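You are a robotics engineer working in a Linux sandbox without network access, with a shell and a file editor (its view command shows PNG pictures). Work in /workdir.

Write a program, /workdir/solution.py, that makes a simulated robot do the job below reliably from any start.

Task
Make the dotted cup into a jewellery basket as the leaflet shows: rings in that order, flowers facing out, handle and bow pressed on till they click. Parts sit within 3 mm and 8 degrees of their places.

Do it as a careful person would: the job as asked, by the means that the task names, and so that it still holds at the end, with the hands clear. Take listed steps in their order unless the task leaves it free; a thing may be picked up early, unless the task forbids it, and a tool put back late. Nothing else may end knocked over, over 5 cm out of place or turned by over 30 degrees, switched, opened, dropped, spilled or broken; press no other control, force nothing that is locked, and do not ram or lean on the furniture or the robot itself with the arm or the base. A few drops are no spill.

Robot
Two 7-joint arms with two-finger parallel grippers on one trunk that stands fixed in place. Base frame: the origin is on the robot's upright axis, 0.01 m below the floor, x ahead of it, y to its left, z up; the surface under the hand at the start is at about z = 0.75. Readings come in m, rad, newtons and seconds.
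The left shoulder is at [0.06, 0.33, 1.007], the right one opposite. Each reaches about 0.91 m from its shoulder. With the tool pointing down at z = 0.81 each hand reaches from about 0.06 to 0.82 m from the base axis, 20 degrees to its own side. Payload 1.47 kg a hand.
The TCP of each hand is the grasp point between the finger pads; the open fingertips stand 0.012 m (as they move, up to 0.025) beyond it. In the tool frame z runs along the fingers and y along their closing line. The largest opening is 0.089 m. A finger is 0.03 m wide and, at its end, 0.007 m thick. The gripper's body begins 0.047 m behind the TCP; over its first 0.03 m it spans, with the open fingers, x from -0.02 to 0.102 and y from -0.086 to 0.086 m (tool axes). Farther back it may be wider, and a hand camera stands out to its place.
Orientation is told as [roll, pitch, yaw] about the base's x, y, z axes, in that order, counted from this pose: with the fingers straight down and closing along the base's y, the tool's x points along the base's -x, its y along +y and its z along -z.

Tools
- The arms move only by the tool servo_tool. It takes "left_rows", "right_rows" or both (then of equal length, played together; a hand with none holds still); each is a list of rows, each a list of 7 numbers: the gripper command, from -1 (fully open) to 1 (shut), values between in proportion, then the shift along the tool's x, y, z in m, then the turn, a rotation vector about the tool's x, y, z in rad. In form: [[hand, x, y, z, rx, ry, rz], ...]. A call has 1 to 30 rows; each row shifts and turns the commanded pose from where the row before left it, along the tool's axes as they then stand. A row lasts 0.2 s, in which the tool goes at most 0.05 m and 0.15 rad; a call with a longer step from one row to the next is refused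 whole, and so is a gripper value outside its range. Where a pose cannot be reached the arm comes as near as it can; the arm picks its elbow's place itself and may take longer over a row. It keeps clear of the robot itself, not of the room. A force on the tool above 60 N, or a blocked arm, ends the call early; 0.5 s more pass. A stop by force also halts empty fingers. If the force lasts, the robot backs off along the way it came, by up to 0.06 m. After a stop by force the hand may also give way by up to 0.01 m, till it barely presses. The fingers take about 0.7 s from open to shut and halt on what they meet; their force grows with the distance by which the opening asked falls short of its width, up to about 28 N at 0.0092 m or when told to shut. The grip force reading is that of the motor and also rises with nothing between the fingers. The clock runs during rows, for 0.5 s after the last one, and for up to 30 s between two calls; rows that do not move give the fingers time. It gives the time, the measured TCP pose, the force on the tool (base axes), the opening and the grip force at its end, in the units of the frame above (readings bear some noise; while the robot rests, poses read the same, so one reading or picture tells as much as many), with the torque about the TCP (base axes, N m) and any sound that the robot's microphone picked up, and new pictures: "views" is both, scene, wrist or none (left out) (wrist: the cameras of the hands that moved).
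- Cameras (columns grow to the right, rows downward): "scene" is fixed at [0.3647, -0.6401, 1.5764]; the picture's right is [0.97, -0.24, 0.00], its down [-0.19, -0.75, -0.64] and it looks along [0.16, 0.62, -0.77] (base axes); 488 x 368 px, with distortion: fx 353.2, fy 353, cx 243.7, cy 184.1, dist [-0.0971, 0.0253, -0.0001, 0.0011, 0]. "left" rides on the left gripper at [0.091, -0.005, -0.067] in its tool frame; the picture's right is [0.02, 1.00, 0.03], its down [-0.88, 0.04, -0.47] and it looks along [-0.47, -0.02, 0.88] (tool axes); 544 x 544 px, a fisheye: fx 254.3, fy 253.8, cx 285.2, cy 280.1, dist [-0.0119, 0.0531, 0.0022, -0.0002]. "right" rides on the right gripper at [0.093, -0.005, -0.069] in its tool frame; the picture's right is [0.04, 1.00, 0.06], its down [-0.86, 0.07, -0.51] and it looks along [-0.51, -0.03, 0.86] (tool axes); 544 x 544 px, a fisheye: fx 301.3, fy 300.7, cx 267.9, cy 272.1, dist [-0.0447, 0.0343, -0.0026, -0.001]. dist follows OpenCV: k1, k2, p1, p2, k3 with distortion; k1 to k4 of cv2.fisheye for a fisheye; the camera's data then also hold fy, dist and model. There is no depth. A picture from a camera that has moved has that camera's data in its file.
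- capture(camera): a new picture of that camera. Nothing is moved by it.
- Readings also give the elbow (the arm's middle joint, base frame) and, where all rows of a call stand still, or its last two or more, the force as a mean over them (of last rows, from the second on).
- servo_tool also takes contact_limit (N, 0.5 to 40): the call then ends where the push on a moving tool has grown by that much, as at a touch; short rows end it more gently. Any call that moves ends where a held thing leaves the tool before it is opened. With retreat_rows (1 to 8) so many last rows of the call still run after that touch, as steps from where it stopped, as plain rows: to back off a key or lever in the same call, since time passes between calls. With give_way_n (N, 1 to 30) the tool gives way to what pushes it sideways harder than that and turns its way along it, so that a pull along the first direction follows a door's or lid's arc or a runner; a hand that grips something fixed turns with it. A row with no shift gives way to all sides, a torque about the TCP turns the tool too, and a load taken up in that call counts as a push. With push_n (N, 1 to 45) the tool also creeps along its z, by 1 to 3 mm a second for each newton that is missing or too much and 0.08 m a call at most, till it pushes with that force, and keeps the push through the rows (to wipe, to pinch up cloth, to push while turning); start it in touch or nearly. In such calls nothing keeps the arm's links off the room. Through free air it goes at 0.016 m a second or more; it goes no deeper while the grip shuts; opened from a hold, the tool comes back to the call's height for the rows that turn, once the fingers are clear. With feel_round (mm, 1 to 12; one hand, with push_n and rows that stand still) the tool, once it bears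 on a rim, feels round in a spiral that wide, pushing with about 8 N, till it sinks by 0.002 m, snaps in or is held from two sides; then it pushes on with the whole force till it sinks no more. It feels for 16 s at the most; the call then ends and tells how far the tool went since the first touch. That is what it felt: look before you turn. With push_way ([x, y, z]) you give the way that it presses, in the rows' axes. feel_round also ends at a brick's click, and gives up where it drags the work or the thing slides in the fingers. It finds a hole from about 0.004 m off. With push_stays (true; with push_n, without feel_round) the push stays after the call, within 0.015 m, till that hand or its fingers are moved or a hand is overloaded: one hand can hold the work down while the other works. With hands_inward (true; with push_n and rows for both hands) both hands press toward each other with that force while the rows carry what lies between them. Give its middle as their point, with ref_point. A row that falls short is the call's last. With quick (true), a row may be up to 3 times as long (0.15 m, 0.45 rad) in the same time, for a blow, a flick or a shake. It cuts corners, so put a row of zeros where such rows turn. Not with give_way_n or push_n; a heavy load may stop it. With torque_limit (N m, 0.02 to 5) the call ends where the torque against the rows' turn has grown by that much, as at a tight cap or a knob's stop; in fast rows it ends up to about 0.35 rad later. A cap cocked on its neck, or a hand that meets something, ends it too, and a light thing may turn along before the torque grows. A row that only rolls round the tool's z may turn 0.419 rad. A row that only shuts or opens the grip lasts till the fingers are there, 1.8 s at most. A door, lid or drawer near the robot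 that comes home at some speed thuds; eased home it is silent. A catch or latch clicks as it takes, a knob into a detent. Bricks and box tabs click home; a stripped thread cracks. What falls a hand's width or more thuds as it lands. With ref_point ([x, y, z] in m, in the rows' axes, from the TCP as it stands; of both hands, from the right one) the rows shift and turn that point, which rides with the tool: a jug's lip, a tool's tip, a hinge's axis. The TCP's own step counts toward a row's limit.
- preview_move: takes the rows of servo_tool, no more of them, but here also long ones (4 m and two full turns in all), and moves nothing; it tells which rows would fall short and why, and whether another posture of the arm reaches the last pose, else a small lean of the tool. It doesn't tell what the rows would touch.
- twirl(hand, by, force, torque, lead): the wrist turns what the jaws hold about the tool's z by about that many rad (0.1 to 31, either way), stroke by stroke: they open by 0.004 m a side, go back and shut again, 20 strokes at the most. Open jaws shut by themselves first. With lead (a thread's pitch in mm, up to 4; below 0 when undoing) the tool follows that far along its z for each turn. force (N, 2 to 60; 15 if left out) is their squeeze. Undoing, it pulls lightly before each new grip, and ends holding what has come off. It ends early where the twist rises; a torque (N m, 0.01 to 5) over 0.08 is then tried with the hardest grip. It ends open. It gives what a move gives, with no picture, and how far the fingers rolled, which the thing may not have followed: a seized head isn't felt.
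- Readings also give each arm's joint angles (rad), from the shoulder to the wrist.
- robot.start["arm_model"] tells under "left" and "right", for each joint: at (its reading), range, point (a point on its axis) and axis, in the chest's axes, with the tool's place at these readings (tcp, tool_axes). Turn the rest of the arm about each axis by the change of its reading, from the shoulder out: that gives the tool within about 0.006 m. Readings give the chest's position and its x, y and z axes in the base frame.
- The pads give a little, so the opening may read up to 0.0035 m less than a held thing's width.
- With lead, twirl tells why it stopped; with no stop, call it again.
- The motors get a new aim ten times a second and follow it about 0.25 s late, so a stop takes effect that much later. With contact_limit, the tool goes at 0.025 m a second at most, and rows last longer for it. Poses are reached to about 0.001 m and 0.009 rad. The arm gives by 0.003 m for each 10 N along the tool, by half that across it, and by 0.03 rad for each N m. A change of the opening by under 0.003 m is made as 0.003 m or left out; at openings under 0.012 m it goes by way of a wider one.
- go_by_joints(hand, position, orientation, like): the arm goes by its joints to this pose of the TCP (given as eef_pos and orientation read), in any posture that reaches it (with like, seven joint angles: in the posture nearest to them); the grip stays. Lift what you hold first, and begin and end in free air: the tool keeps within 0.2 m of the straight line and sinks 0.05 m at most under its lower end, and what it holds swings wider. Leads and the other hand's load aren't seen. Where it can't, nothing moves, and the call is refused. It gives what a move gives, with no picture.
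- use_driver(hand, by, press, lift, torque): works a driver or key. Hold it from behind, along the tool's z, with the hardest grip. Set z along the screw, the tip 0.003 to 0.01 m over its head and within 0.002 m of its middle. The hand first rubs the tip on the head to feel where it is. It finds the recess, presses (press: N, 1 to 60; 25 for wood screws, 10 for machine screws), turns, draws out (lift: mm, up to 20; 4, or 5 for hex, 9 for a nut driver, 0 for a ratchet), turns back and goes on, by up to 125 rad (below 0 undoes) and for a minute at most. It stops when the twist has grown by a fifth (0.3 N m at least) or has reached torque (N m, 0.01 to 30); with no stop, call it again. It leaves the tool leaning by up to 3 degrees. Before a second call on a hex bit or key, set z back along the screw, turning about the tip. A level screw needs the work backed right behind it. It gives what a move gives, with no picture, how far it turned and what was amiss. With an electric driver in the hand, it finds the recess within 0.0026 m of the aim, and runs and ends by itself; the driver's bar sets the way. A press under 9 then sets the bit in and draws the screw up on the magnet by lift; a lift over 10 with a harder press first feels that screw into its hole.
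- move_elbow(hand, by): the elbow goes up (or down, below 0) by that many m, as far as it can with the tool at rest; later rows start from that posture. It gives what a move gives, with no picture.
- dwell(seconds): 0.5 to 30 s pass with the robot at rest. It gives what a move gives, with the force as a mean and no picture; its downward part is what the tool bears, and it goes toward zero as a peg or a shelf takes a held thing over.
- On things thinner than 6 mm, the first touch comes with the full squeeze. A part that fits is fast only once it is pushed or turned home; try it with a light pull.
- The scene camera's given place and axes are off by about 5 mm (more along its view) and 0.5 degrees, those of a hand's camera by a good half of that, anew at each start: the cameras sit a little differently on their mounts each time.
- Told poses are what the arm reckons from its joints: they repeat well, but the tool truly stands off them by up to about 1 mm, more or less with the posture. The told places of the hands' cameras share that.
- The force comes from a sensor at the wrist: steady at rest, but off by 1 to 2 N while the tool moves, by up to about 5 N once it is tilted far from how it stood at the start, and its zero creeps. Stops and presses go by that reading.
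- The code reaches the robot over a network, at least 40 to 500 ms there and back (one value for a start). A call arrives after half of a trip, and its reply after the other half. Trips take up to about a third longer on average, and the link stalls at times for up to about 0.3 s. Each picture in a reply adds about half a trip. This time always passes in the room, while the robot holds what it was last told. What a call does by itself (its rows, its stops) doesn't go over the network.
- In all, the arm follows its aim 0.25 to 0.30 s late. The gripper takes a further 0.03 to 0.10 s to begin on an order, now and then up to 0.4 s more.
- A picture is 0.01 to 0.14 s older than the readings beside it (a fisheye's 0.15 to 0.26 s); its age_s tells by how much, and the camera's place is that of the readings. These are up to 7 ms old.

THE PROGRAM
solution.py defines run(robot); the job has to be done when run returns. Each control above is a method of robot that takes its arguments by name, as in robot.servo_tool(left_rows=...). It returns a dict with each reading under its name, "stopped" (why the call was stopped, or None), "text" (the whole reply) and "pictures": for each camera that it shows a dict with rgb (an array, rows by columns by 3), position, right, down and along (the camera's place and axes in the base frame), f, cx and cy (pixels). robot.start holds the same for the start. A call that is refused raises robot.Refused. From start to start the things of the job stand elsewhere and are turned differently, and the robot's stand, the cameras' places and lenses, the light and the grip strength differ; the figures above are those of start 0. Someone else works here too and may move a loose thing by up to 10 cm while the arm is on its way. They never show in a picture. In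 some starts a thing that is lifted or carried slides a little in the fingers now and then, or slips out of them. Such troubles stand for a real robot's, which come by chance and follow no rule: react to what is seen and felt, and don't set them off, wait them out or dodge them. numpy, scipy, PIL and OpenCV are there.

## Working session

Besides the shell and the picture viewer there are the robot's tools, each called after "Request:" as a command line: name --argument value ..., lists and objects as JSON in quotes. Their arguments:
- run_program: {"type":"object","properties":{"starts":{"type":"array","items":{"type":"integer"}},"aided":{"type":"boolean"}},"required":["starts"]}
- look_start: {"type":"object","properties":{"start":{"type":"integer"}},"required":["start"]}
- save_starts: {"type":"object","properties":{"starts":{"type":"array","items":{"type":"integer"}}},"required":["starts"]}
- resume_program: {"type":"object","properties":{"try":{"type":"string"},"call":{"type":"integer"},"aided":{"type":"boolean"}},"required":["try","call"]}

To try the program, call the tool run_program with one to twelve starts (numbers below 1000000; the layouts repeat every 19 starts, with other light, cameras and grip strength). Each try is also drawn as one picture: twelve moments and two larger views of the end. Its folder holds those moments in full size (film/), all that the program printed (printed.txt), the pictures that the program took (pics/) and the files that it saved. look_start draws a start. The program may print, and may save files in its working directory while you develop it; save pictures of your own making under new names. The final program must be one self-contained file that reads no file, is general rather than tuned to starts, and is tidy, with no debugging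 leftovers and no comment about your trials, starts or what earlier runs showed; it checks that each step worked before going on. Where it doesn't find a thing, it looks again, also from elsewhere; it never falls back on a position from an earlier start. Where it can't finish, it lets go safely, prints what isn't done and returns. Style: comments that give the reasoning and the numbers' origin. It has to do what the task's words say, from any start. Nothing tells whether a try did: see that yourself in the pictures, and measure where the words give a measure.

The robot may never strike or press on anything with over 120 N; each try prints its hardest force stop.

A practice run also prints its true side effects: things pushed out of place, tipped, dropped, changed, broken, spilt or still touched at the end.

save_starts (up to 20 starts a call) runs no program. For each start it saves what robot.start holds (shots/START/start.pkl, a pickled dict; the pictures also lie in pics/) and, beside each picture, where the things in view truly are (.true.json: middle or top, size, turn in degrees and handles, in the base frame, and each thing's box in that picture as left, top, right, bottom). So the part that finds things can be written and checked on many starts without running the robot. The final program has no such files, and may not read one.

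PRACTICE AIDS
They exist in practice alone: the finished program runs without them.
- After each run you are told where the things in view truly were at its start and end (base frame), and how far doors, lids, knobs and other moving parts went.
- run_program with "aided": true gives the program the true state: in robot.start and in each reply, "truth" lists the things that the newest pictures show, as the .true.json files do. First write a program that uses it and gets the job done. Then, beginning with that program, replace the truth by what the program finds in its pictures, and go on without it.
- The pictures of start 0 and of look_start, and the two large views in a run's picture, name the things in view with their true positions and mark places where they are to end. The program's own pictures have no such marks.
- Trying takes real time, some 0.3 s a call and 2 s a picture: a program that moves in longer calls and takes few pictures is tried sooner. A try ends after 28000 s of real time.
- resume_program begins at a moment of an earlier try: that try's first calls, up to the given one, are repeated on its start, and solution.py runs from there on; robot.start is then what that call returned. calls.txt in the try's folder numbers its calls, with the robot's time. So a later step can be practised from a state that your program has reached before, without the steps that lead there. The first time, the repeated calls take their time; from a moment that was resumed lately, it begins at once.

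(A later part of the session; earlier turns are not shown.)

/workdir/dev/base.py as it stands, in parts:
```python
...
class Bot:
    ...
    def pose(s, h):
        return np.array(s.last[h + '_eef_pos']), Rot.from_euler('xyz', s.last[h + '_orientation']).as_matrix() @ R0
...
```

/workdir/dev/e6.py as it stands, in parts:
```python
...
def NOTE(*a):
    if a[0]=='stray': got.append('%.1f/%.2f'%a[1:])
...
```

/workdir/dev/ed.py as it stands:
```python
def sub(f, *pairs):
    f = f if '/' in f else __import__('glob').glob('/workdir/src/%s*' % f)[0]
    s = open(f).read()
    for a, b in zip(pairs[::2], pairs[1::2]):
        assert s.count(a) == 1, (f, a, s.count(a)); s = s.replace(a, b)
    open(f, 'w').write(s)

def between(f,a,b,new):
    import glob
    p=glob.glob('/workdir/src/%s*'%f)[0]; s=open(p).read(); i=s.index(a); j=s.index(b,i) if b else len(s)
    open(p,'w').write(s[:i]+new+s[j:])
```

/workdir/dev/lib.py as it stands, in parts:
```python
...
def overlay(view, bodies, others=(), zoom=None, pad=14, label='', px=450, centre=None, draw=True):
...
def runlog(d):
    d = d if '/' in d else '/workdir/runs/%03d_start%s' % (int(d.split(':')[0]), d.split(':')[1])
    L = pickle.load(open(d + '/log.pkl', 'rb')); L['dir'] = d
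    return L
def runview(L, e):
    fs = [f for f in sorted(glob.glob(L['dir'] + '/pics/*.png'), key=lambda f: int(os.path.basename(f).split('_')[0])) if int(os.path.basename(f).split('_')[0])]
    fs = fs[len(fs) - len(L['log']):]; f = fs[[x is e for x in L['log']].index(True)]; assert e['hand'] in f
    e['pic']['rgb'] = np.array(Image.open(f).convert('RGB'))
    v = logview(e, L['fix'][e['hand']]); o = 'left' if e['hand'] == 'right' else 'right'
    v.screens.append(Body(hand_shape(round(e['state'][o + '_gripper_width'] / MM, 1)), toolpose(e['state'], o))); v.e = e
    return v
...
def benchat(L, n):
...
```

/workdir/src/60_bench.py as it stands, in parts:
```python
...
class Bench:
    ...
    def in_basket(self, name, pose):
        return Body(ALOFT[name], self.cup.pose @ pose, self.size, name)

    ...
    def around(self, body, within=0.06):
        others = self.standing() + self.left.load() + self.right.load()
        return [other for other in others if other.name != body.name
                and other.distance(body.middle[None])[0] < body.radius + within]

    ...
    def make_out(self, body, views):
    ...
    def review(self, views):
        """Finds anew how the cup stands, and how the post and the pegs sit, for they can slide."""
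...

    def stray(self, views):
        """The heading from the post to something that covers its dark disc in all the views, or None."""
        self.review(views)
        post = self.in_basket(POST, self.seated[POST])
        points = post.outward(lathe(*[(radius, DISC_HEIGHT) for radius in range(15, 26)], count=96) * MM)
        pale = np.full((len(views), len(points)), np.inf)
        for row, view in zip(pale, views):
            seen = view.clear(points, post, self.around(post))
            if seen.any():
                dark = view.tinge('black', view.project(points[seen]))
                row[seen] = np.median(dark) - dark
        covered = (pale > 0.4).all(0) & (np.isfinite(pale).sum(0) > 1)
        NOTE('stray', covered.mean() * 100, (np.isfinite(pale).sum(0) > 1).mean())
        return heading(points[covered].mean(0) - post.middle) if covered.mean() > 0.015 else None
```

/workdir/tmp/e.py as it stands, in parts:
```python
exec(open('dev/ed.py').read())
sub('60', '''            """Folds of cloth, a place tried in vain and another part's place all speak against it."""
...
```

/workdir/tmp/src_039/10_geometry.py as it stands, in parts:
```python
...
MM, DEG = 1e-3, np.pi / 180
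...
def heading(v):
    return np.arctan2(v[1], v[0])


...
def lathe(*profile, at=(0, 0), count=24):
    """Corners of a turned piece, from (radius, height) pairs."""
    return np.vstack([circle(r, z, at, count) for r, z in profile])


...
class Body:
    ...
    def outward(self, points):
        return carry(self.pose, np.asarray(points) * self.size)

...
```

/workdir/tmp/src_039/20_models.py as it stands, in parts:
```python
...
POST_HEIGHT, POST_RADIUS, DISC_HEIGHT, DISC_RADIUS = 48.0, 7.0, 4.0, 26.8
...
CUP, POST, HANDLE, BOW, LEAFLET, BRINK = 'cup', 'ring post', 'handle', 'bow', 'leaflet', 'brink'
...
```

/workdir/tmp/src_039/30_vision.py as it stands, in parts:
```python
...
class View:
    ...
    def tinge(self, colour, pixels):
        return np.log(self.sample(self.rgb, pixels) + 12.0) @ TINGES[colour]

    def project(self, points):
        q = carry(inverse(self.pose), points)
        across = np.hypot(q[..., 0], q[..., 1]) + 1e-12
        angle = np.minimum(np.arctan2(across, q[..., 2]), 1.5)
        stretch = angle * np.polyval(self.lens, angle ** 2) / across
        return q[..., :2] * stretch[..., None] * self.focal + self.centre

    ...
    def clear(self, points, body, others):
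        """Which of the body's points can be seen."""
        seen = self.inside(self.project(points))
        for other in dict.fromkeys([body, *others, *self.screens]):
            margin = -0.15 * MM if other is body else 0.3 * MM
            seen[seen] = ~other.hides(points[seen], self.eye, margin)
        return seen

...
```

View /workdir/tmp/a.png

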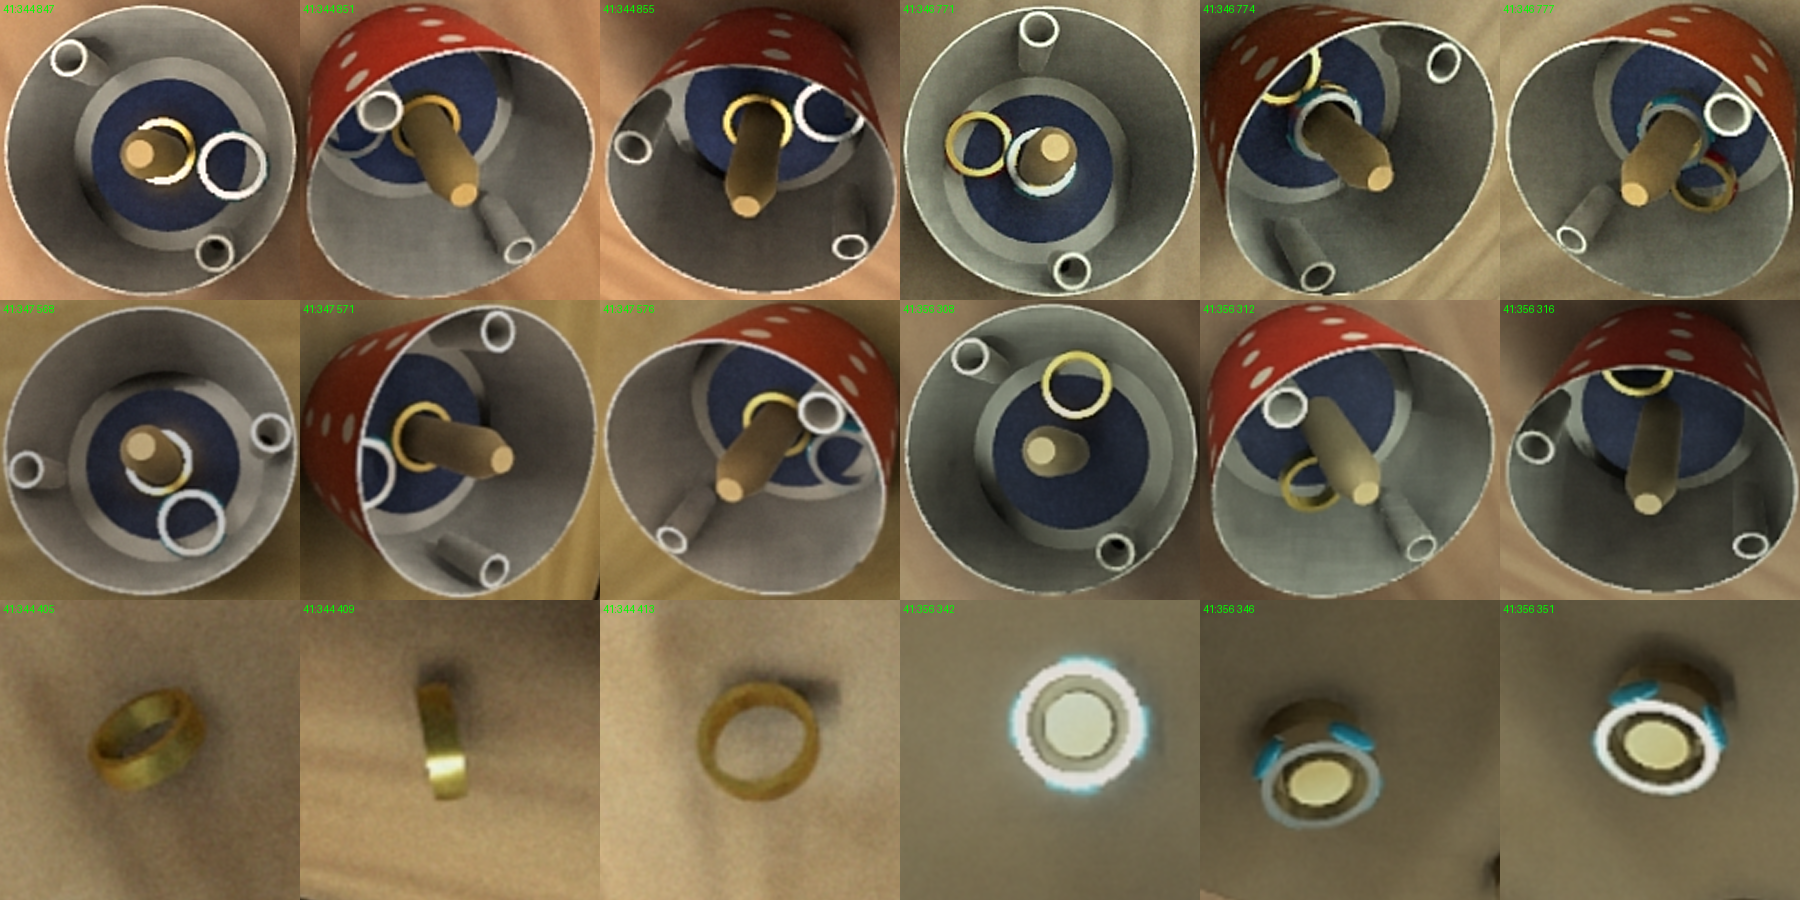

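```bash
cd /workdir && sed -n 75,112p src/40_finding.py; cat dev/e6.py; cat src/30_vision.py
```

```text
        slid = guess.at(shift(offsets[score.argmax(), :3]) @ guess.pose)
        ranked.append((-score.max() / length ** 0.7, slid))
    best = [body for _, body in sorted(ranked, key=COST)[:keep]]
    return max(best, key=lambda body: weigh(views, body, play, others))


def nearest(views, point, count=3):
    """The nearest views that show this point."""
    showing = [view for view in views if view.inside(view.project(point), 25)
               and not any(hand.hides(point[None], view.eye, 3 * MM) for hand in view.screens)]
    return sorted(showing or views, key=lambda view: np.linalg.norm(view.eye - point))[:count]


class Chart:
    """Where on the table the views show something besides the known bodies."""

    def __init__(self, views, table, known):
        self.ground, total, weights = GROUND + Z * table, 0, 0.1
        points = self.ground + Z * 12 * MM
        for view in views:
            pixels = view.project(points)
            weight = (0.3 / np.maximum(np.linalg.norm(points - view.eye, axis=2), 0.25)) ** 4
            weight *= view.sample(view.unexplained(known), pixels)
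            total, weights = total + weight * view.sample(view.bustle, pixels), weights + weight
        self.cells = (total / weights).astype(np.float32)

    def spots(self, radius, count):
        """The likeliest places for a thing of this radius."""
        cells = blur(self.cells, radius / 2.5 / CELL) - blur(self.cells, (radius + 0.02) / CELL)
        tops = (cells == cv2.dilate(cells, np.ones((5, 5)))) & (cells > 0.004)
        return list(self.ground[tops][np.argsort(-cells[tops])[:count]])

    def poses(self, marks, count=12):
        """The likeliest poses for a thing that shows at these places in its own frame."""
        poses = [shift(spot) @ turn(Z * yaw * DEG) @ shift(-mark) for spot in self.spots(0.012, 25)
                 for mark in marks for yaw in range(0, 360, 3)]
        places = np.array([carry(pose, [*marks, (0, 0, 0)]) for pose in poses])
        cells = View.sample(blur(self.cells, 2), (places[:, :-1] - GROUND[0, 0])[..., 1::-1] / CELL)
exec(open('/workdir/dev/lib.py').read())
got=[]
def NOTE(*a):
    if a[0]=='stray': got.append('%.1f/%.2f'%a[1:])
def one(d):
    L=runlog(d); es=[e for e in L['log'] if 'basket_views' in e['where']]; got.clear(); out=d[-12:]
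    for k in range(0,len(es)-2,3):
        b=benchat(L,es[k+2]['n'])
        if POST not in b.seated or es[k+2]['n']-es[k]['n']>16: continue
        h=b.stray([runview(L,e) for e in es[k:k+3]]); out+=' %d[%d]:%s%s'%(es[k]['n'],len(b.seated),got[-1],'' if h is None else ' H%.0f'%(h/DEG))
    return out
print('\n'.join(pmap(one,[d for r in sys.argv[1:] for d in sorted(glob.glob('/workdir/runs/%s_start*'%r))])))


# ---------------------------------------------------------------- pictures

def blur(image, by):
    return cv2.GaussianBlur(image, (0, 0), by)


def shows_colour(body, normals):
    """The light comes from above: the sides of the small white parts are as dark as anything."""
    return (normals @ body.pose[2, :3] > 0.4) | (body.name not in (WHITE_PEG, BOW))


class View:
    """A picture of a hand camera (a fisheye), with the camera's pose and the picture's edges."""

    def __init__(self, picture, fix=np.eye(4), screens=()):
        told = frame(picture['along'], picture['right'], picture['position'])
        self.pose, self.screens = told @ fix, list(screens)
        self.focal = np.array([picture['f'], picture['fy']])
        self.centre = np.array([picture['cx'], picture['cy']])
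        self.lens = np.r_[np.asarray(picture['dist'])[::-1], 1]
        self.raw = np.ascontiguousarray(picture['rgb'], np.uint8)
        self.rgb = blur(self.raw, 0.6)

    @property
    def eye(self):
        return self.pose[:3, 3]

    def slopes(self):
        """The colours' slopes to the right and downward, and the level they are set against.

        All are in 32nds of a grey level, as Scharr's filter gives them, and whole to save memory.
        """
        rgb = blur(np.float32(self.raw), 0.6)
        maps = cv2.Scharr(rgb, -1, 1, 0), cv2.Scharr(rgb, -1, 0, 1), 32 * (blur(rgb, 3) + 30)
        return [np.int16(image.round()) for image in maps]

    def grain(self):
        """Which way the edges run, as cosine and sine of twice the angle; near 0 where none is."""
        right, down = (slope / np.float32(self.slopes[2]) for slope in self.slopes[:2])
        uu, vv, uv = (right ** 2).sum(2), (down ** 2).sum(2), (right * down).sum(2)
        norm = cv2.dilate(uu + vv, np.ones((5, 5))) + 0.03 ** 2
        return blur(np.dstack([(uu - vv) / norm, 2 * uv / norm]), 0.8)

    def bustle(self):
        """How strongly edges cross nearby: high on small things, low on wood grain and long edges."""
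        right, down = (slope / np.float32(self.slopes[2]) for slope in self.slopes[:2])
        uu, vv, uv = (blur(a.sum(2), 3) for a in (right ** 2, down ** 2, right * down))
        weaker = (uu + vv - np.hypot(uu - vv, 2 * uv)) / 2
        return np.sqrt(np.maximum(weaker - np.median(weaker), 0))

    def tinge(self, colour, pixels):
        return np.log(self.sample(self.rgb, pixels) + 12.0) @ TINGES[colour]

    def project(self, points):
        q = carry(inverse(self.pose), points)
        across = np.hypot(q[..., 0], q[..., 1]) + 1e-12
        angle = np.minimum(np.arctan2(across, q[..., 2]), 1.5)
        stretch = angle * np.polyval(self.lens, angle ** 2) / across
        return q[..., :2] * stretch[..., None] * self.focal + self.centre

    def rays(self, pixels):
        flat = (np.asarray(pixels, float) - self.centre) / self.focal
        angles = np.linspace(0, 1.5, 300)
        angle = np.interp(np.linalg.norm(flat, axis=-1, keepdims=True),
                          angles * np.polyval(self.lens, angles ** 2), angles)
        return np.concatenate([unit(flat) * np.sin(angle), np.cos(angle)], -1) @ self.pose[:3, :3].T

    def inside(self, pixels, rim=4):
        """Within the frame and within the lens's circle, whose radius is 0.59 of the frame."""
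        side = self.raw.shape[0]
        off = np.abs(pixels - side / 2)
        return (off.max(-1) < side / 2 - rim) & (np.linalg.norm(off, axis=-1) < 0.56 * side - rim)

    @staticmethod
    def sample(image, pixels):
        grid = np.asarray(pixels, np.float32)
        out = grid if not grid.size else cv2.remap(image, grid.reshape(len(grid), -1, 2), None, cv2.INTER_LINEAR)
        return out.reshape(grid.shape[:-1] + image.shape[2:])

    def clear(self, points, body, others):
        """Which of the body's points can be seen."""
        seen = self.inside(self.project(points))
        for other in dict.fromkeys([body, *others, *self.screens]):
            margin = -0.15 * MM if other is body else 0.3 * MM
            seen[seen] = ~other.hides(points[seen], self.eye, margin)
        return seen

    def unexplained(self, bodies):
        """A mask of the picture without the hands and these bodies."""
        mask = self.inside(np.indices(self.raw.shape[:2]).T).astype(np.float32, 'C')
        for body in [*bodies, *self.screens]:
            for piece in body.shape.pieces:
                corners = body.outward(piece.corners)
                if piece.colour != 'board' and ((corners - self.eye) @ self.pose[:3, 2]).max() > 0.03:
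                    cv2.fillConvexPoly(mask, cv2.convexHull(self.project(corners).astype(np.int32)), 0)
        return cv2.erode(mask, np.ones((7, 7)))

    def outline(self, body, others=()):
        """The body's visible edges: points, pixels, outward normals, lengths in pixels, tinges."""
        edges = body.shape.edges
        facing = np.einsum('nkd,nd->nk', edges[:, 2:4], body.inward(self.eye) - edges[:, 0]) > 0
        rim = facing[:, 0] != facing[:, 1]
        keep = np.nonzero(rim | (facing[:, 0] & body.shape.sharp))[0]
        keep = keep[self.clear(body.outward(edges[keep, 0]), body, others)]
        edges, rim = edges[keep], rim[keep]
        points = body.outward(edges[:, 0])
        pixels = self.project(points)
        along = self.project(body.outward(edges[:, 0] + edges[:, 1])) - pixels
        out = self.project(body.outward(edges[:, 0] + edges[:, 4] * 0.1 * MM)) - pixels
        normals = unit(along)[:, ::-1] * (1, -1)
        normals *= np.sign((normals * out).sum(1, keepdims=True))
        # A crease between two faces in view often shows faintly or not at all: it counts half.
        lengths = np.linalg.norm(along, axis=1) * np.where(rim, 1, 0.5)
        faces = np.where(facing[keep, :1], edges[:, 2], edges[:, 3])
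        return points, pixels, normals, lengths, edges[:, 5] * (rim & shows_colour(body, faces))[:, None]

    def nearest_edges(self, pixels, normals, tinges, reach):
        """How far along each normal the likeliest edge of the picture lies, and how clear it is."""
        steps = np.arange(-np.ceil(2 * reach) - 1, np.ceil(2 * reach) + 1.1, 0.5)
        line = pixels[:, None] + steps[:, None] * normals[:, None]
        level = self.sample(self.slopes[2], pixels)[:, None]
        right, down = (self.sample(slope, line) / level for slope in self.slopes[:2])
        u, v = normals.T[..., None, None]
        across, along = right * u + down * v, right * v - down * u
        slope = np.sqrt(np.maximum((across ** 2).sum(2) - 2 * (along ** 2).sum(2), 0))
        before, at, after = slope[:, :-4], slope[:, 2:-2], slope[:, 4:]
        peak = (at >= slope[:, 1:-3]) & (at > slope[:, 3:-1]) & (at > before) & (at > after)
        wrong_way = (across[:, 2:-2] * tinges[:, None]).sum(2) > 0
        clearness = peak * at ** 2 / (at ** 2 + 0.03 ** 2) * np.where(wrong_way, 0.1, 1)
        best = (clearness * at ** 0.3 * np.exp(-0.5 * (steps[2:-2] / reach) ** 2)).argmax(1)
        before, at, after, clearness = (a[np.arange(len(best)), best]
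                                        for a in (before, at, after, clearness))
        bend = np.maximum(2 * at - before - after, 1e-6)
        return steps[best + 2] + np.clip((after - before) / (2 * bend), -0.5, 0.5), clearness


def fit(views, loose, fixed=(), slack=0.3 * MM, mount=None, reaches=(4, 3, 2, 1.5, 1, 1)):
    """Moves bodies till their edges lie on those of the pictures; gives each one's matched share.

    loose maps each body to the ways in which it may be off (see leeway). Each picture may have
    been taken about slack away from its told place, as the arm stands off its readings. With
    mount, a leeway in the camera's axes, the camera is moved on its bracket as well, and the
    hand's own fingers serve as landmarks.
    """
    bodies = list(loose)
    ways = list(loose.values()) + [leeway(slack, 0)] * len(views)
    ways.append(leeway(0, 0) if mount is None else mount)
    ends = np.cumsum([0] + [way.shape[1] for way in ways])
    # Each way as a map from all the unknowns, which are in units of their expected spread.
    ways = [np.pad(way, ((0, 0), (a, ends[-1] - b))) for way, a, b in zip(ways, ends, ends[1:])]
    body_ways, view_ways, mount_way = dict(zip(bodies, ways)), ways[len(bodies):-1], ways[-1]
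    total, shares = np.zeros(ends[-1]), np.zeros(len(bodies) + 1)
    for reach in reaches:
        found = []
        for view, view_way in zip(views, view_ways):
            for number, body in enumerate(bodies + ([] if mount is None else view.screens[:1])):
                points, pixels, normals, length, tinges = view.outline(body, bodies + list(fixed))
                if not len(points):
                    continue
                moved = view.project(points[:, None] + 1e-5 * np.eye(3)) - pixels[:, None]
                pull = np.einsum('nkd,nd->nk', moved, normals) / 1e-5
                axes, arm = view.pose[:3, :3], points - body.middle
                rows = -pull @ view_way[:3]
                rows -= np.c_[pull @ axes, np.cross(points - view.eye, pull) @ axes] @ mount_way[:6]
                if body in loose:
                    rows += np.c_[pull, np.cross(arm, pull), (arm * pull).sum(1)] @ body_ways[body]
                found.append((rows, *view.nearest_edges(pixels, normals, tinges, reach), length,
                              np.full(len(rows), number)))
        if not found:
            break
        rows, gaps, clearness, lengths, owners = (np.concatenate(a) for a in zip(*found))
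        step = np.zeros(len(total))
        for _ in range(4):
            # Each 8 px of edge is taken as one reading good to half a pixel; strays fade out.
            trust = clearness * lengths / 2 * (reach / (reach ** 2 + (gaps - rows @ step) ** 2)) ** 2
            step = np.linalg.solve((rows.T * trust) @ rows + np.eye(len(total)),
                                   rows.T @ (trust * gaps) - total)
        total += step
        for body, way in body_ways.items():
            by, middle = way @ step, body.middle
            body.pose, body.size = turn(by[3:6]) @ body.pose, body.size * (1 + by[6])
            body.pose = shift(middle + by[:3] - body.middle) @ body.pose
        by = mount_way @ step
        for view, way in zip(views, view_ways):
            view.pose = shift(way[:3] @ step) @ view.pose @ shift(by[:3]) @ turn(by[3:6])
        matched = clearness * lengths * np.exp(-0.5 * (gaps - rows @ step) ** 2)
        shares = (np.bincount(owners, matched, len(shares))
                  / (np.bincount(owners, lengths, len(shares)) + 5))
    for view, way in zip(views, view_ways):
        view.off = way[:3] @ total
        view.pose = shift(-view.off) @ view.pose
    return shares


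def leeway(place, angle, size=0.0, axes=np.eye(4)):
    """How far a body may be off along and about the given axes, and in size: one column each."""
    ways = np.diag(np.r_[np.broadcast_to(place, 3), np.broadcast_to(angle, 3), size])
    ways[:3], ways[3:6] = axes[:3, :3] @ ways[:3], axes[:3, :3] @ ways[3:6]
    return ways[:, ways.any(0)]
```

```bash
cd /workdir && python3 - <<'E'
exec(open('dev/ed.py').read())
s=open('src/60_bench.py').read()
i=s.index('    def stray(')
open('src/60_bench.py','w').write(s[:i]+'''    def stray(self, views):
        """The heading from the post to something pale on its dark disc, or None.

        It has to show in the same seventh of the disc in all the views that see most of that.
        """
        self.review(views)
        post, shares = self.in_basket(POST, self.seated[POST]), []
        points = post.outward(lathe(*[(radius, DISC_HEIGHT) for radius in range(15, 26)], count=96) * MM)
        for view in views:
            seen, dark = view.clear(points, post, self.around(post)), view.tinge('black', view.project(points))
            pale = seen & (dark < np.median(dark[seen] if seen.any() else dark) - 0.4)
            pale, seen = (sum(np.roll(a.reshape(-1, 96).mean(0), k) for k in range(-6, 7)) / 13 for a in (pale, seen))
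            shares.append(np.where(seen > 0.6, pale / np.maximum(seen, 0.6), np.inf))
        covered = np.nan_to_num(np.min(shares, 0), posinf=0)
        NOTE('stray', covered.max() * 100, np.isfinite(shares)[:, covered.argmax()].sum())
        return heading(points[covered.argmax()] - post.middle) if covered.max() > 0.08 else None
''')
E
sed -i "s/'%.1f\/%.2f'/'%.0f\/%d'/" dev/e6.py; time python3 dev/e6.py 041 039 035 033
```

```text
041_start344 250[1]:0/2 279[1]:0/2 330[1]:99/1 H-44 341[1]:99/1 H-44 837[2]:24/2 H101 847[2]:24/2 H116 1138[2]:24/1 H52 1165[2]:66/1 H67
041_start346 287[1]:31/3 H23 298[1]:35/3 H27 422[1]:0/2 482[2]:8/2 534[2]:36/3 H-67 544[2]:40/3 H-60 760[3]:23/2 H158 771[3]:24/2 H143 1059[3]:29/2 H131 1089[3]:27/2 H93
041_start347 294[1]:87/1 H-44 305[1]:99/1 H-44 431[1]:0/2 457[1]:0/2 558[2]:25/2 H-141 568[2]:26/2 H-179 845[2]:27/2 H-69 874[2]:32/1 H-122
041_start356 298[1]:27/1 H-125 308[1]:27/2 H-136
039_start333 486[5]:19/1 H-36 497[4]:24/1 H-36 647[4]:23/1 H-33 810[4]:19/1 H-36
035_start333 252[1]:0/2 279[1]:0/2 480[4]:43/3 H43
035_start338 259[1]:1/2 290[1]:1/2 797[9]:9/2 H47
035_start344 251[1]:0/2 684[9]:4/2
035_start345 568[6]:17/1 H27 915[9]:6/2
035_start346 249[1]:0/2 278[1]:1/2 490[5]:6/1 727[9]:7/1
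035_start347 256[1]:1/2 285[1]:0/2 819[9]:9/2 H64
035_start348 286[1]:1/2 312[1]:1/2 572[6]:26/1 H-22 825[9]:17/1 H64
035_start349 253[1]:0/2 283[1]:3/3 755[7]:28/1 H-27 972[9]:6/2
035_start352 291[1]:34/1 H-129 322[1]:1/2 590[5]:8/3 H-46 956[9]:13/2 H45
035_start356 512[6]:4/1 737[9]:3/2
035_start357 341[1]:0/1 372[1]:0/2 489[3]:19/1 H38 599[5]:29/1 H-33 866[9]:14/1 H54
035_start358 251[1]:0/2 282[1]:0/2 493[5]:29/1 H24 811[9]:16/2 H42
033_start321 243[1]:1/2 270[1]:1/2 566[5]:8/1 926[9]:31/1 H-178
033_start330 708[9]:6/1
033_start331 242[1]:0/2 269[1]:0/2 296[1]:0/2 507[5]:17/1 H23 845[9]:4/1
033_start332 696[9]:33/1 H62
033_start333 247[1]:16/1 H166 274[1]:0/2
033_start334 265[1]:0/2 294[1]:0/2 797[9]:10/2 H71
033_start335 308[1]:11/1 H151 338[1]:0/2 557[5]:17/1 H27 819[9]:5/1
033_start336 781[9]:67/1 H178
033_start337 254[1]:0/2 284[1]:3/2 561[6]:6/2 845[9]:15/1 H-58 855[9]:17/1 H-58
033_start338
033_start339 243[1]:0/2 272[1]:0/2 644[7]:24/1 H-22 810[9]:19/3 H-67
033_start340 333[1]:1/3 359[1]:0/2 835[9]:70/1 H169
real	0m28.323s
user	0m53.301s
sys	0m0.396s
```

```bash
cd /workdir && grep -n "def find_part" -A22 src/40_finding.py; cat > dev/e10.py <<'E'
exec(open('/workdir/dev/lib.py').read())
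ims=[]
for r,n,name in [('41:344',413,'gold ring'),('41:344',472,'gold ring'),('41:344',719,'gold ring'),('41:356',351,'gold ring')]:
    L=runlog(r); b=benchat(L,n-1); es=[e for e in L['log'] if e['n']<=n][-3:]; vs=[runview(L,e) for e in es]
    x=b.make_out(b.things[name],vs); print(x.match,x.middle,x.pose[:3,2],(x.bottom-b.table)/MM)
    ims+=[overlay(v,[x],pad=20,px=300,label='%s %d'%(r,v.e['n'])) for v in vs]
out=Image.new('RGB',(1800,600))
for k,im in enumerate(ims): out.paste(im,(k%6*300,k//6*300))
out.save('tmp/a.png')
E
python3 dev/e10.py
```

```text
203:def find_part(views, name, spot, size, known):
204-    """The part's best fit near this spot: on the table, on a board or its edge, or in its holder."""
205-    rises = np.array([0, 2.5, BOARD_HEIGHT] + [STUD_HEIGHT] * (name in RINGS) + [8] * (name == HANDLE))
206-    play = leeway((2 * MM, 2 * MM, MM), (3 * DEG, 3 * DEG, 8 * DEG))
207-    others = [body for body in known if body.distance(spot[None])[0] < 0.08]
208-    span = 6 * MM + 0.3 * SHAPES[name].radius
209-    return seek(nearest(views, spot), resting(name, spot, size), span, rises * MM * size, play, others)
0.4449043038296552 [ 0.4174 -0.2503  0.7437] [-0.1048  0.9942  0.023 ] 0.0
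0.4460354245756923 [ 0.5493 -0.2629  0.7437] [-0.8603  0.5088  0.0315] 0.0
0.5938186785576371 [ 0.4175 -0.2462  0.7438] [-0.0323  0.9962 -0.0805] 0.0
0.5558822980457918 [0.6644 0.2417 0.746 ] [0.8243 0.5661 0.0057] -1.1102230246251565e-13
```

View /workdir/tmp/a.png

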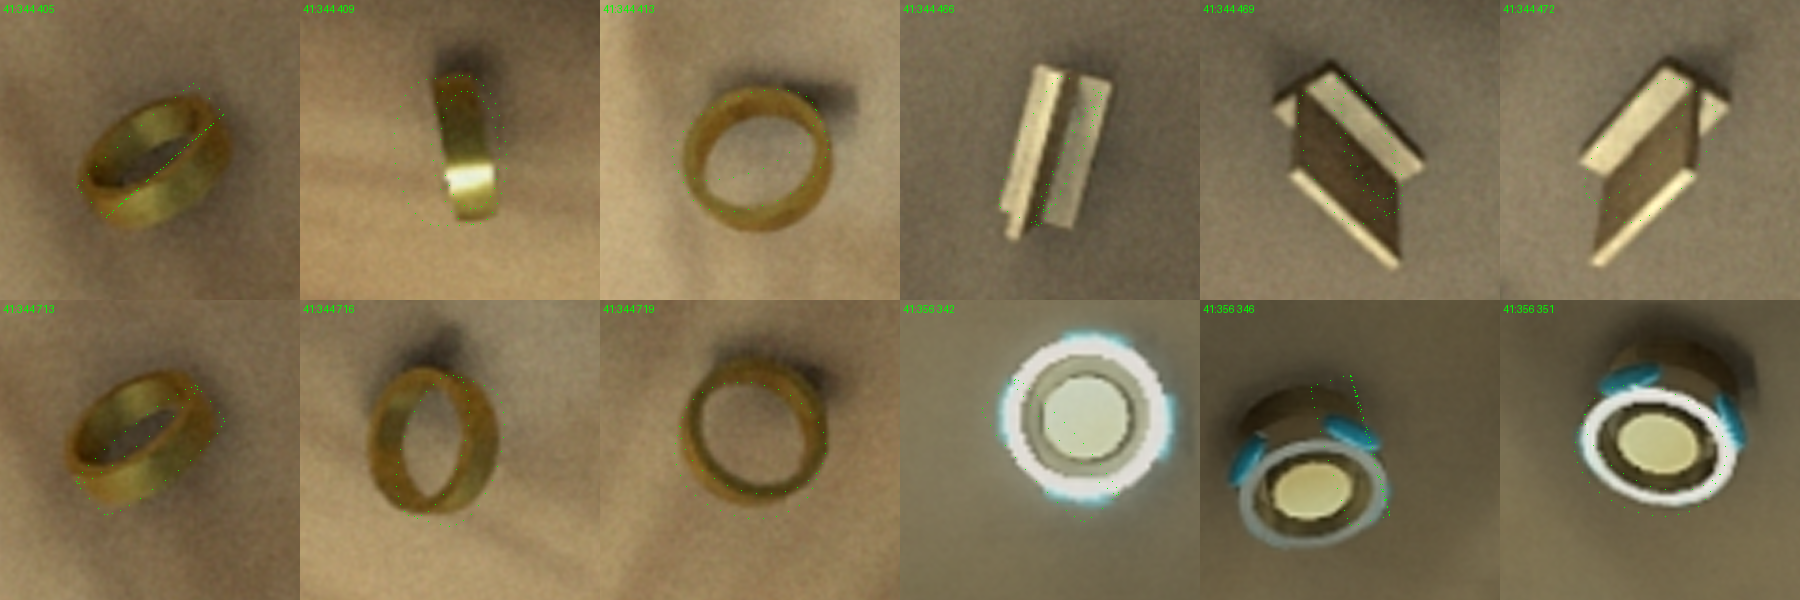

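```bash
cd /workdir && cat src/10_geometry.py | sed -n 1,229p
```

```text
import collections
import contextlib
import functools
import itertools
import operator

import cv2
import numpy as np
from scipy.spatial import ConvexHull, cKDTree
from scipy.spatial.transform import Rotation

MM, DEG = 1e-3, np.pi / 180
X, Y, Z = np.eye(3)
COST = operator.itemgetter(0)  # offers are sorted by the cost that leads them


def first(offers):
    return next(filter(None, offers), None)


# ---------------------------------------------------------------- poses (4 x 4 matrices)

def unit(v):
    v = np.asarray(v, float)
    return v / (np.linalg.norm(v, axis=-1, keepdims=True) + 1e-12)


def rigid(axes, place=(0, 0, 0)):
    pose = np.eye(4)
    pose[:3, :3], pose[:3, 3] = axes, place
    return pose


def shift(by):
    return rigid(np.eye(3), by)


def turn(rotvec):
    return rigid(cv2.Rodrigues(np.asarray(rotvec, float))[0])


def inverse(pose):
    return rigid(pose[:3, :3].T, -pose[:3, 3] @ pose[:3, :3])


def carry(pose, points):
    return np.asarray(points) @ pose[:3, :3].T + pose[:3, 3]


def rotvec(pose):
    return Rotation.from_matrix(pose[:3, :3]).as_rotvec()


def frame(z, x, place=(0, 0, 0)):
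    """The pose with this z axis whose x axis comes nearest to the given one."""
    z = unit(z)
    y = unit(np.cross(z, x))
    return rigid(np.array([np.cross(y, z), y, z]).T, place)


def apart(a, b):
    """Distance and angle between two poses."""
    cosine = (np.trace(a[:3, :3].T @ b[:3, :3]) - 1) / 2
    return np.linalg.norm(a[:3, 3] - b[:3, 3]), np.arccos(np.clip(cosine, -1, 1))


def heading(v):
    return np.arctan2(v[1], v[0])


def wrap(angle, period=2 * np.pi):
    return (angle + period / 2) % period - period / 2


# ---------------------------------------------------------------- shapes

# For each colour, a mix of log red, green and blue that is higher on it than on what is around.
TINGES = dict(white=(-0.6, 0, 1), black=(-1, 0, 0), red=(1, -1, 0), blue=(-1, 0, 1),
              yellow=(0, 1, -1), paper=(0, 0, 1), shiny=(0.5, 0.5, 0))


def box(x, y, z):
    """Corners of a box; each extent is (low, high), or one number for -n to n."""
    spans = [(-s, s) if np.isscalar(s) else s for s in (x, y, z)]
    return np.array(list(itertools.product(*spans)), float)


def circle(radius, z, at=(0, 0), count=24):
    a = np.arange(count) * 2 * np.pi / count
    return np.c_[at[0] + radius * np.cos(a), at[1] + radius * np.sin(a), np.full(count, z)]


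def lathe(*profile, at=(0, 0), count=24):
    """Corners of a turned piece, from (radius, height) pairs."""
    return np.vstack([circle(r, z, at, count) for r, z in profile])


def spread(a, b, gap):
    """Middles of pieces no longer than gap along the segments a-b, and each one's segment."""
    counts = np.ceil(np.linalg.norm(b - a, axis=1) / gap - 1e-9).astype(int)
    which = np.repeat(np.arange(len(a)), counts)
    along = (np.concatenate([np.arange(n) for n in counts]) + 0.5)[:, None]
    steps = (b - a)[which] / counts[which, None]
    return a[which] + along * steps, steps, which


class Piece:
    """A convex piece, given by its corners in mm. One that isn't drawn only hides and blocks."""

    def __init__(self, corners, colour='', drawn=True):
        self.corners, self.colour, self.drawn = corners * MM, colour, drawn
        self.hull = ConvexHull(self.corners)
        self.planes = np.unique(self.hull.equations.round(6), axis=0)

    def bare(self, rows, pieces):
        """Leaves out the points that are buried in other pieces, or on a seam within one colour."""
        for other in pieces:
            if other is not self and other.drawn:
                outside = (rows[:, 0] @ other.planes[:, :3].T + other.planes[:, 3]).max(1)
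                rows = rows[outside > (0.02 if other.colour == self.colour else -0.02) * MM]
        return rows

    def edges(self, gap):
        """Bits of edge: middle, extent, the normals of the two faces, the way out, the tinge."""
        hull, normals = self.hull, self.hull.equations[:, :3]
        face, side = np.nonzero(hull.neighbors > np.arange(len(normals))[:, None])
        one, other = normals[face], normals[hull.neighbors[face, side]]
        real = (one * other).sum(1) < 0.9999
        ends = [self.corners[hull.simplices[face, (side + k) % 3]][real] for k in (1, 2)]
        points, steps, which = spread(*ends, gap)
        one, other = one[real][which], other[real][which]
        tinge = np.broadcast_to(TINGES.get(self.colour, 0), points.shape)
        return np.stack([points, steps, one, other, one + other, tinge], 1)

    def skin(self, gap):
        """Points strewn over the faces, with their normals."""
        a, b, c = self.corners[self.hull.simplices].transpose(1, 0, 2)
        area = np.cumsum(np.linalg.norm(np.cross(b - a, c - a), axis=1)) / 2
        k = np.arange(int(area[-1] / gap ** 2) + 1) + 0.5
        face = np.searchsorted(area, k / len(k) * area[-1])
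        u, v = np.sqrt(k * 0.7549 % 1)[:, None], (k * 0.5698 % 1)[:, None]  # an even sequence
        points = a[face] * (1 - u) + b[face] * u * (1 - v) + c[face] * u * v
        return np.stack([points, self.hull.equations[face, :3]], 1)


def brim(radius, z, colour, hole, at=(0, 0), count=24):
    """The edge of a level round face, or of a hole in one, in the form of Piece.edges."""
    points = circle(radius, z, at, count) * MM
    out = circle(1, 0, count=count)
    fields = (points, np.cross(Z, out) * radius * MM * 2 * np.pi / count, Z, 0,
              -out if hole else out, TINGES.get(colour, 0))
    return np.stack([np.broadcast_to(field, points.shape) for field in fields], 1)


class Shape:
    """A union of convex pieces: what the cameras look for and the planner keeps clear of."""

    def __init__(self, pieces, marks=(), gap=1.5 * MM):
        self.pieces, self.planes = pieces, np.vstack([p.planes for p in pieces])
        self.starts = np.cumsum([0] + [len(p.planes) for p in pieces[:-1]])
        self.corners = np.vstack([p.corners for p in pieces])
        self.middle = (self.corners.min(0) + self.corners.max(0)) / 2
        self.radius = np.linalg.norm(self.corners - self.middle, axis=1).max()
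        edges, skin, colours = list(marks), [], []
        for piece in pieces:
            if piece.drawn:
                edges.append(piece.bare(piece.edges(gap), pieces))
            skin.append(piece.bare(piece.skin(gap if piece.drawn else 2 * gap), pieces))
            colours += [piece.colour] * len(skin[-1])
        self.edges, self.skin, self.colours = np.vstack(edges), np.vstack(skin), np.array(colours)
        # Faces that meet at under 50 degrees are facets of a round surface: no line shows there.
        self.sharp = (self.edges[:, 2] * self.edges[:, 3]).sum(1) < np.cos(50 * DEG)
        self.cloud = np.vstack([self.corners, self.skin[::3, 0]])
        self.core = self.skin[::5, 0] - 1.2 * MM * self.skin[::5, 1]

    def distance(self, points):
        """Roughly (never too much) how far the points lie from the nearest piece."""
        heights = points @ self.planes[:, :3].T + self.planes[:, 3]
        return np.maximum.reduceat(heights, self.starts, 1).min(1)

    def hides(self, points, eye, margin):
        """Which of the lines from the points to the eye pass through a piece grown by margin."""
        planes = self.planes.astype(np.float32)
        heights = points.astype(np.float32) @ planes[:, :3].T + (planes[:, 3] - np.float32(margin))
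        climb = (eye - points).astype(np.float32) @ planes[:, :3].T
        crossing = -heights / np.where(climb == 0, np.float32(1e-12), climb)
        enter = np.maximum.reduceat(np.where(climb < 0, crossing, 0), self.starts, 1)
        leave = np.minimum.reduceat(np.where(climb >= 0, crossing, 1), self.starts, 1)
        return ((np.maximum(enter, 0) < leave) & (leave < 1)).any(1)


class Body:
    """A shape of some size at some pose in the base frame."""

    def __init__(self, shape, pose, size=1.0, name=''):
        self.shape, self.pose, self.size, self.name = shape, pose, size, name
        self.match = 0.0  # how well it agreed with the pictures in which it was found

    def at(self, pose):
        return Body(self.shape, pose, self.size, self.name)

    def outward(self, points):
        return carry(self.pose, np.asarray(points) * self.size)

    def inward(self, points):
        return carry(inverse(self.pose), points) / self.size

    @property
    def middle(self):
        return self.outward(self.shape.middle)

    @property
    def radius(self):
        return self.shape.radius * self.size

    @property
    def bottom(self):
        return self.outward(self.shape.corners)[:, 2].min()

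    def distance(self, points):
        return self.shape.distance(self.inward(points)) * self.size

    def hides(self, points, eye, margin):
        rays, middle = unit(points - eye), self.middle - eye
        near = middle @ middle - (rays @ middle) ** 2 < (self.radius + 2 * MM) ** 2
        hidden = np.zeros(len(points), bool)
        if near.any():
            hidden[near] = self.shape.hides(self.inward(points[near]), self.inward(eye), margin)
        return hidden
```

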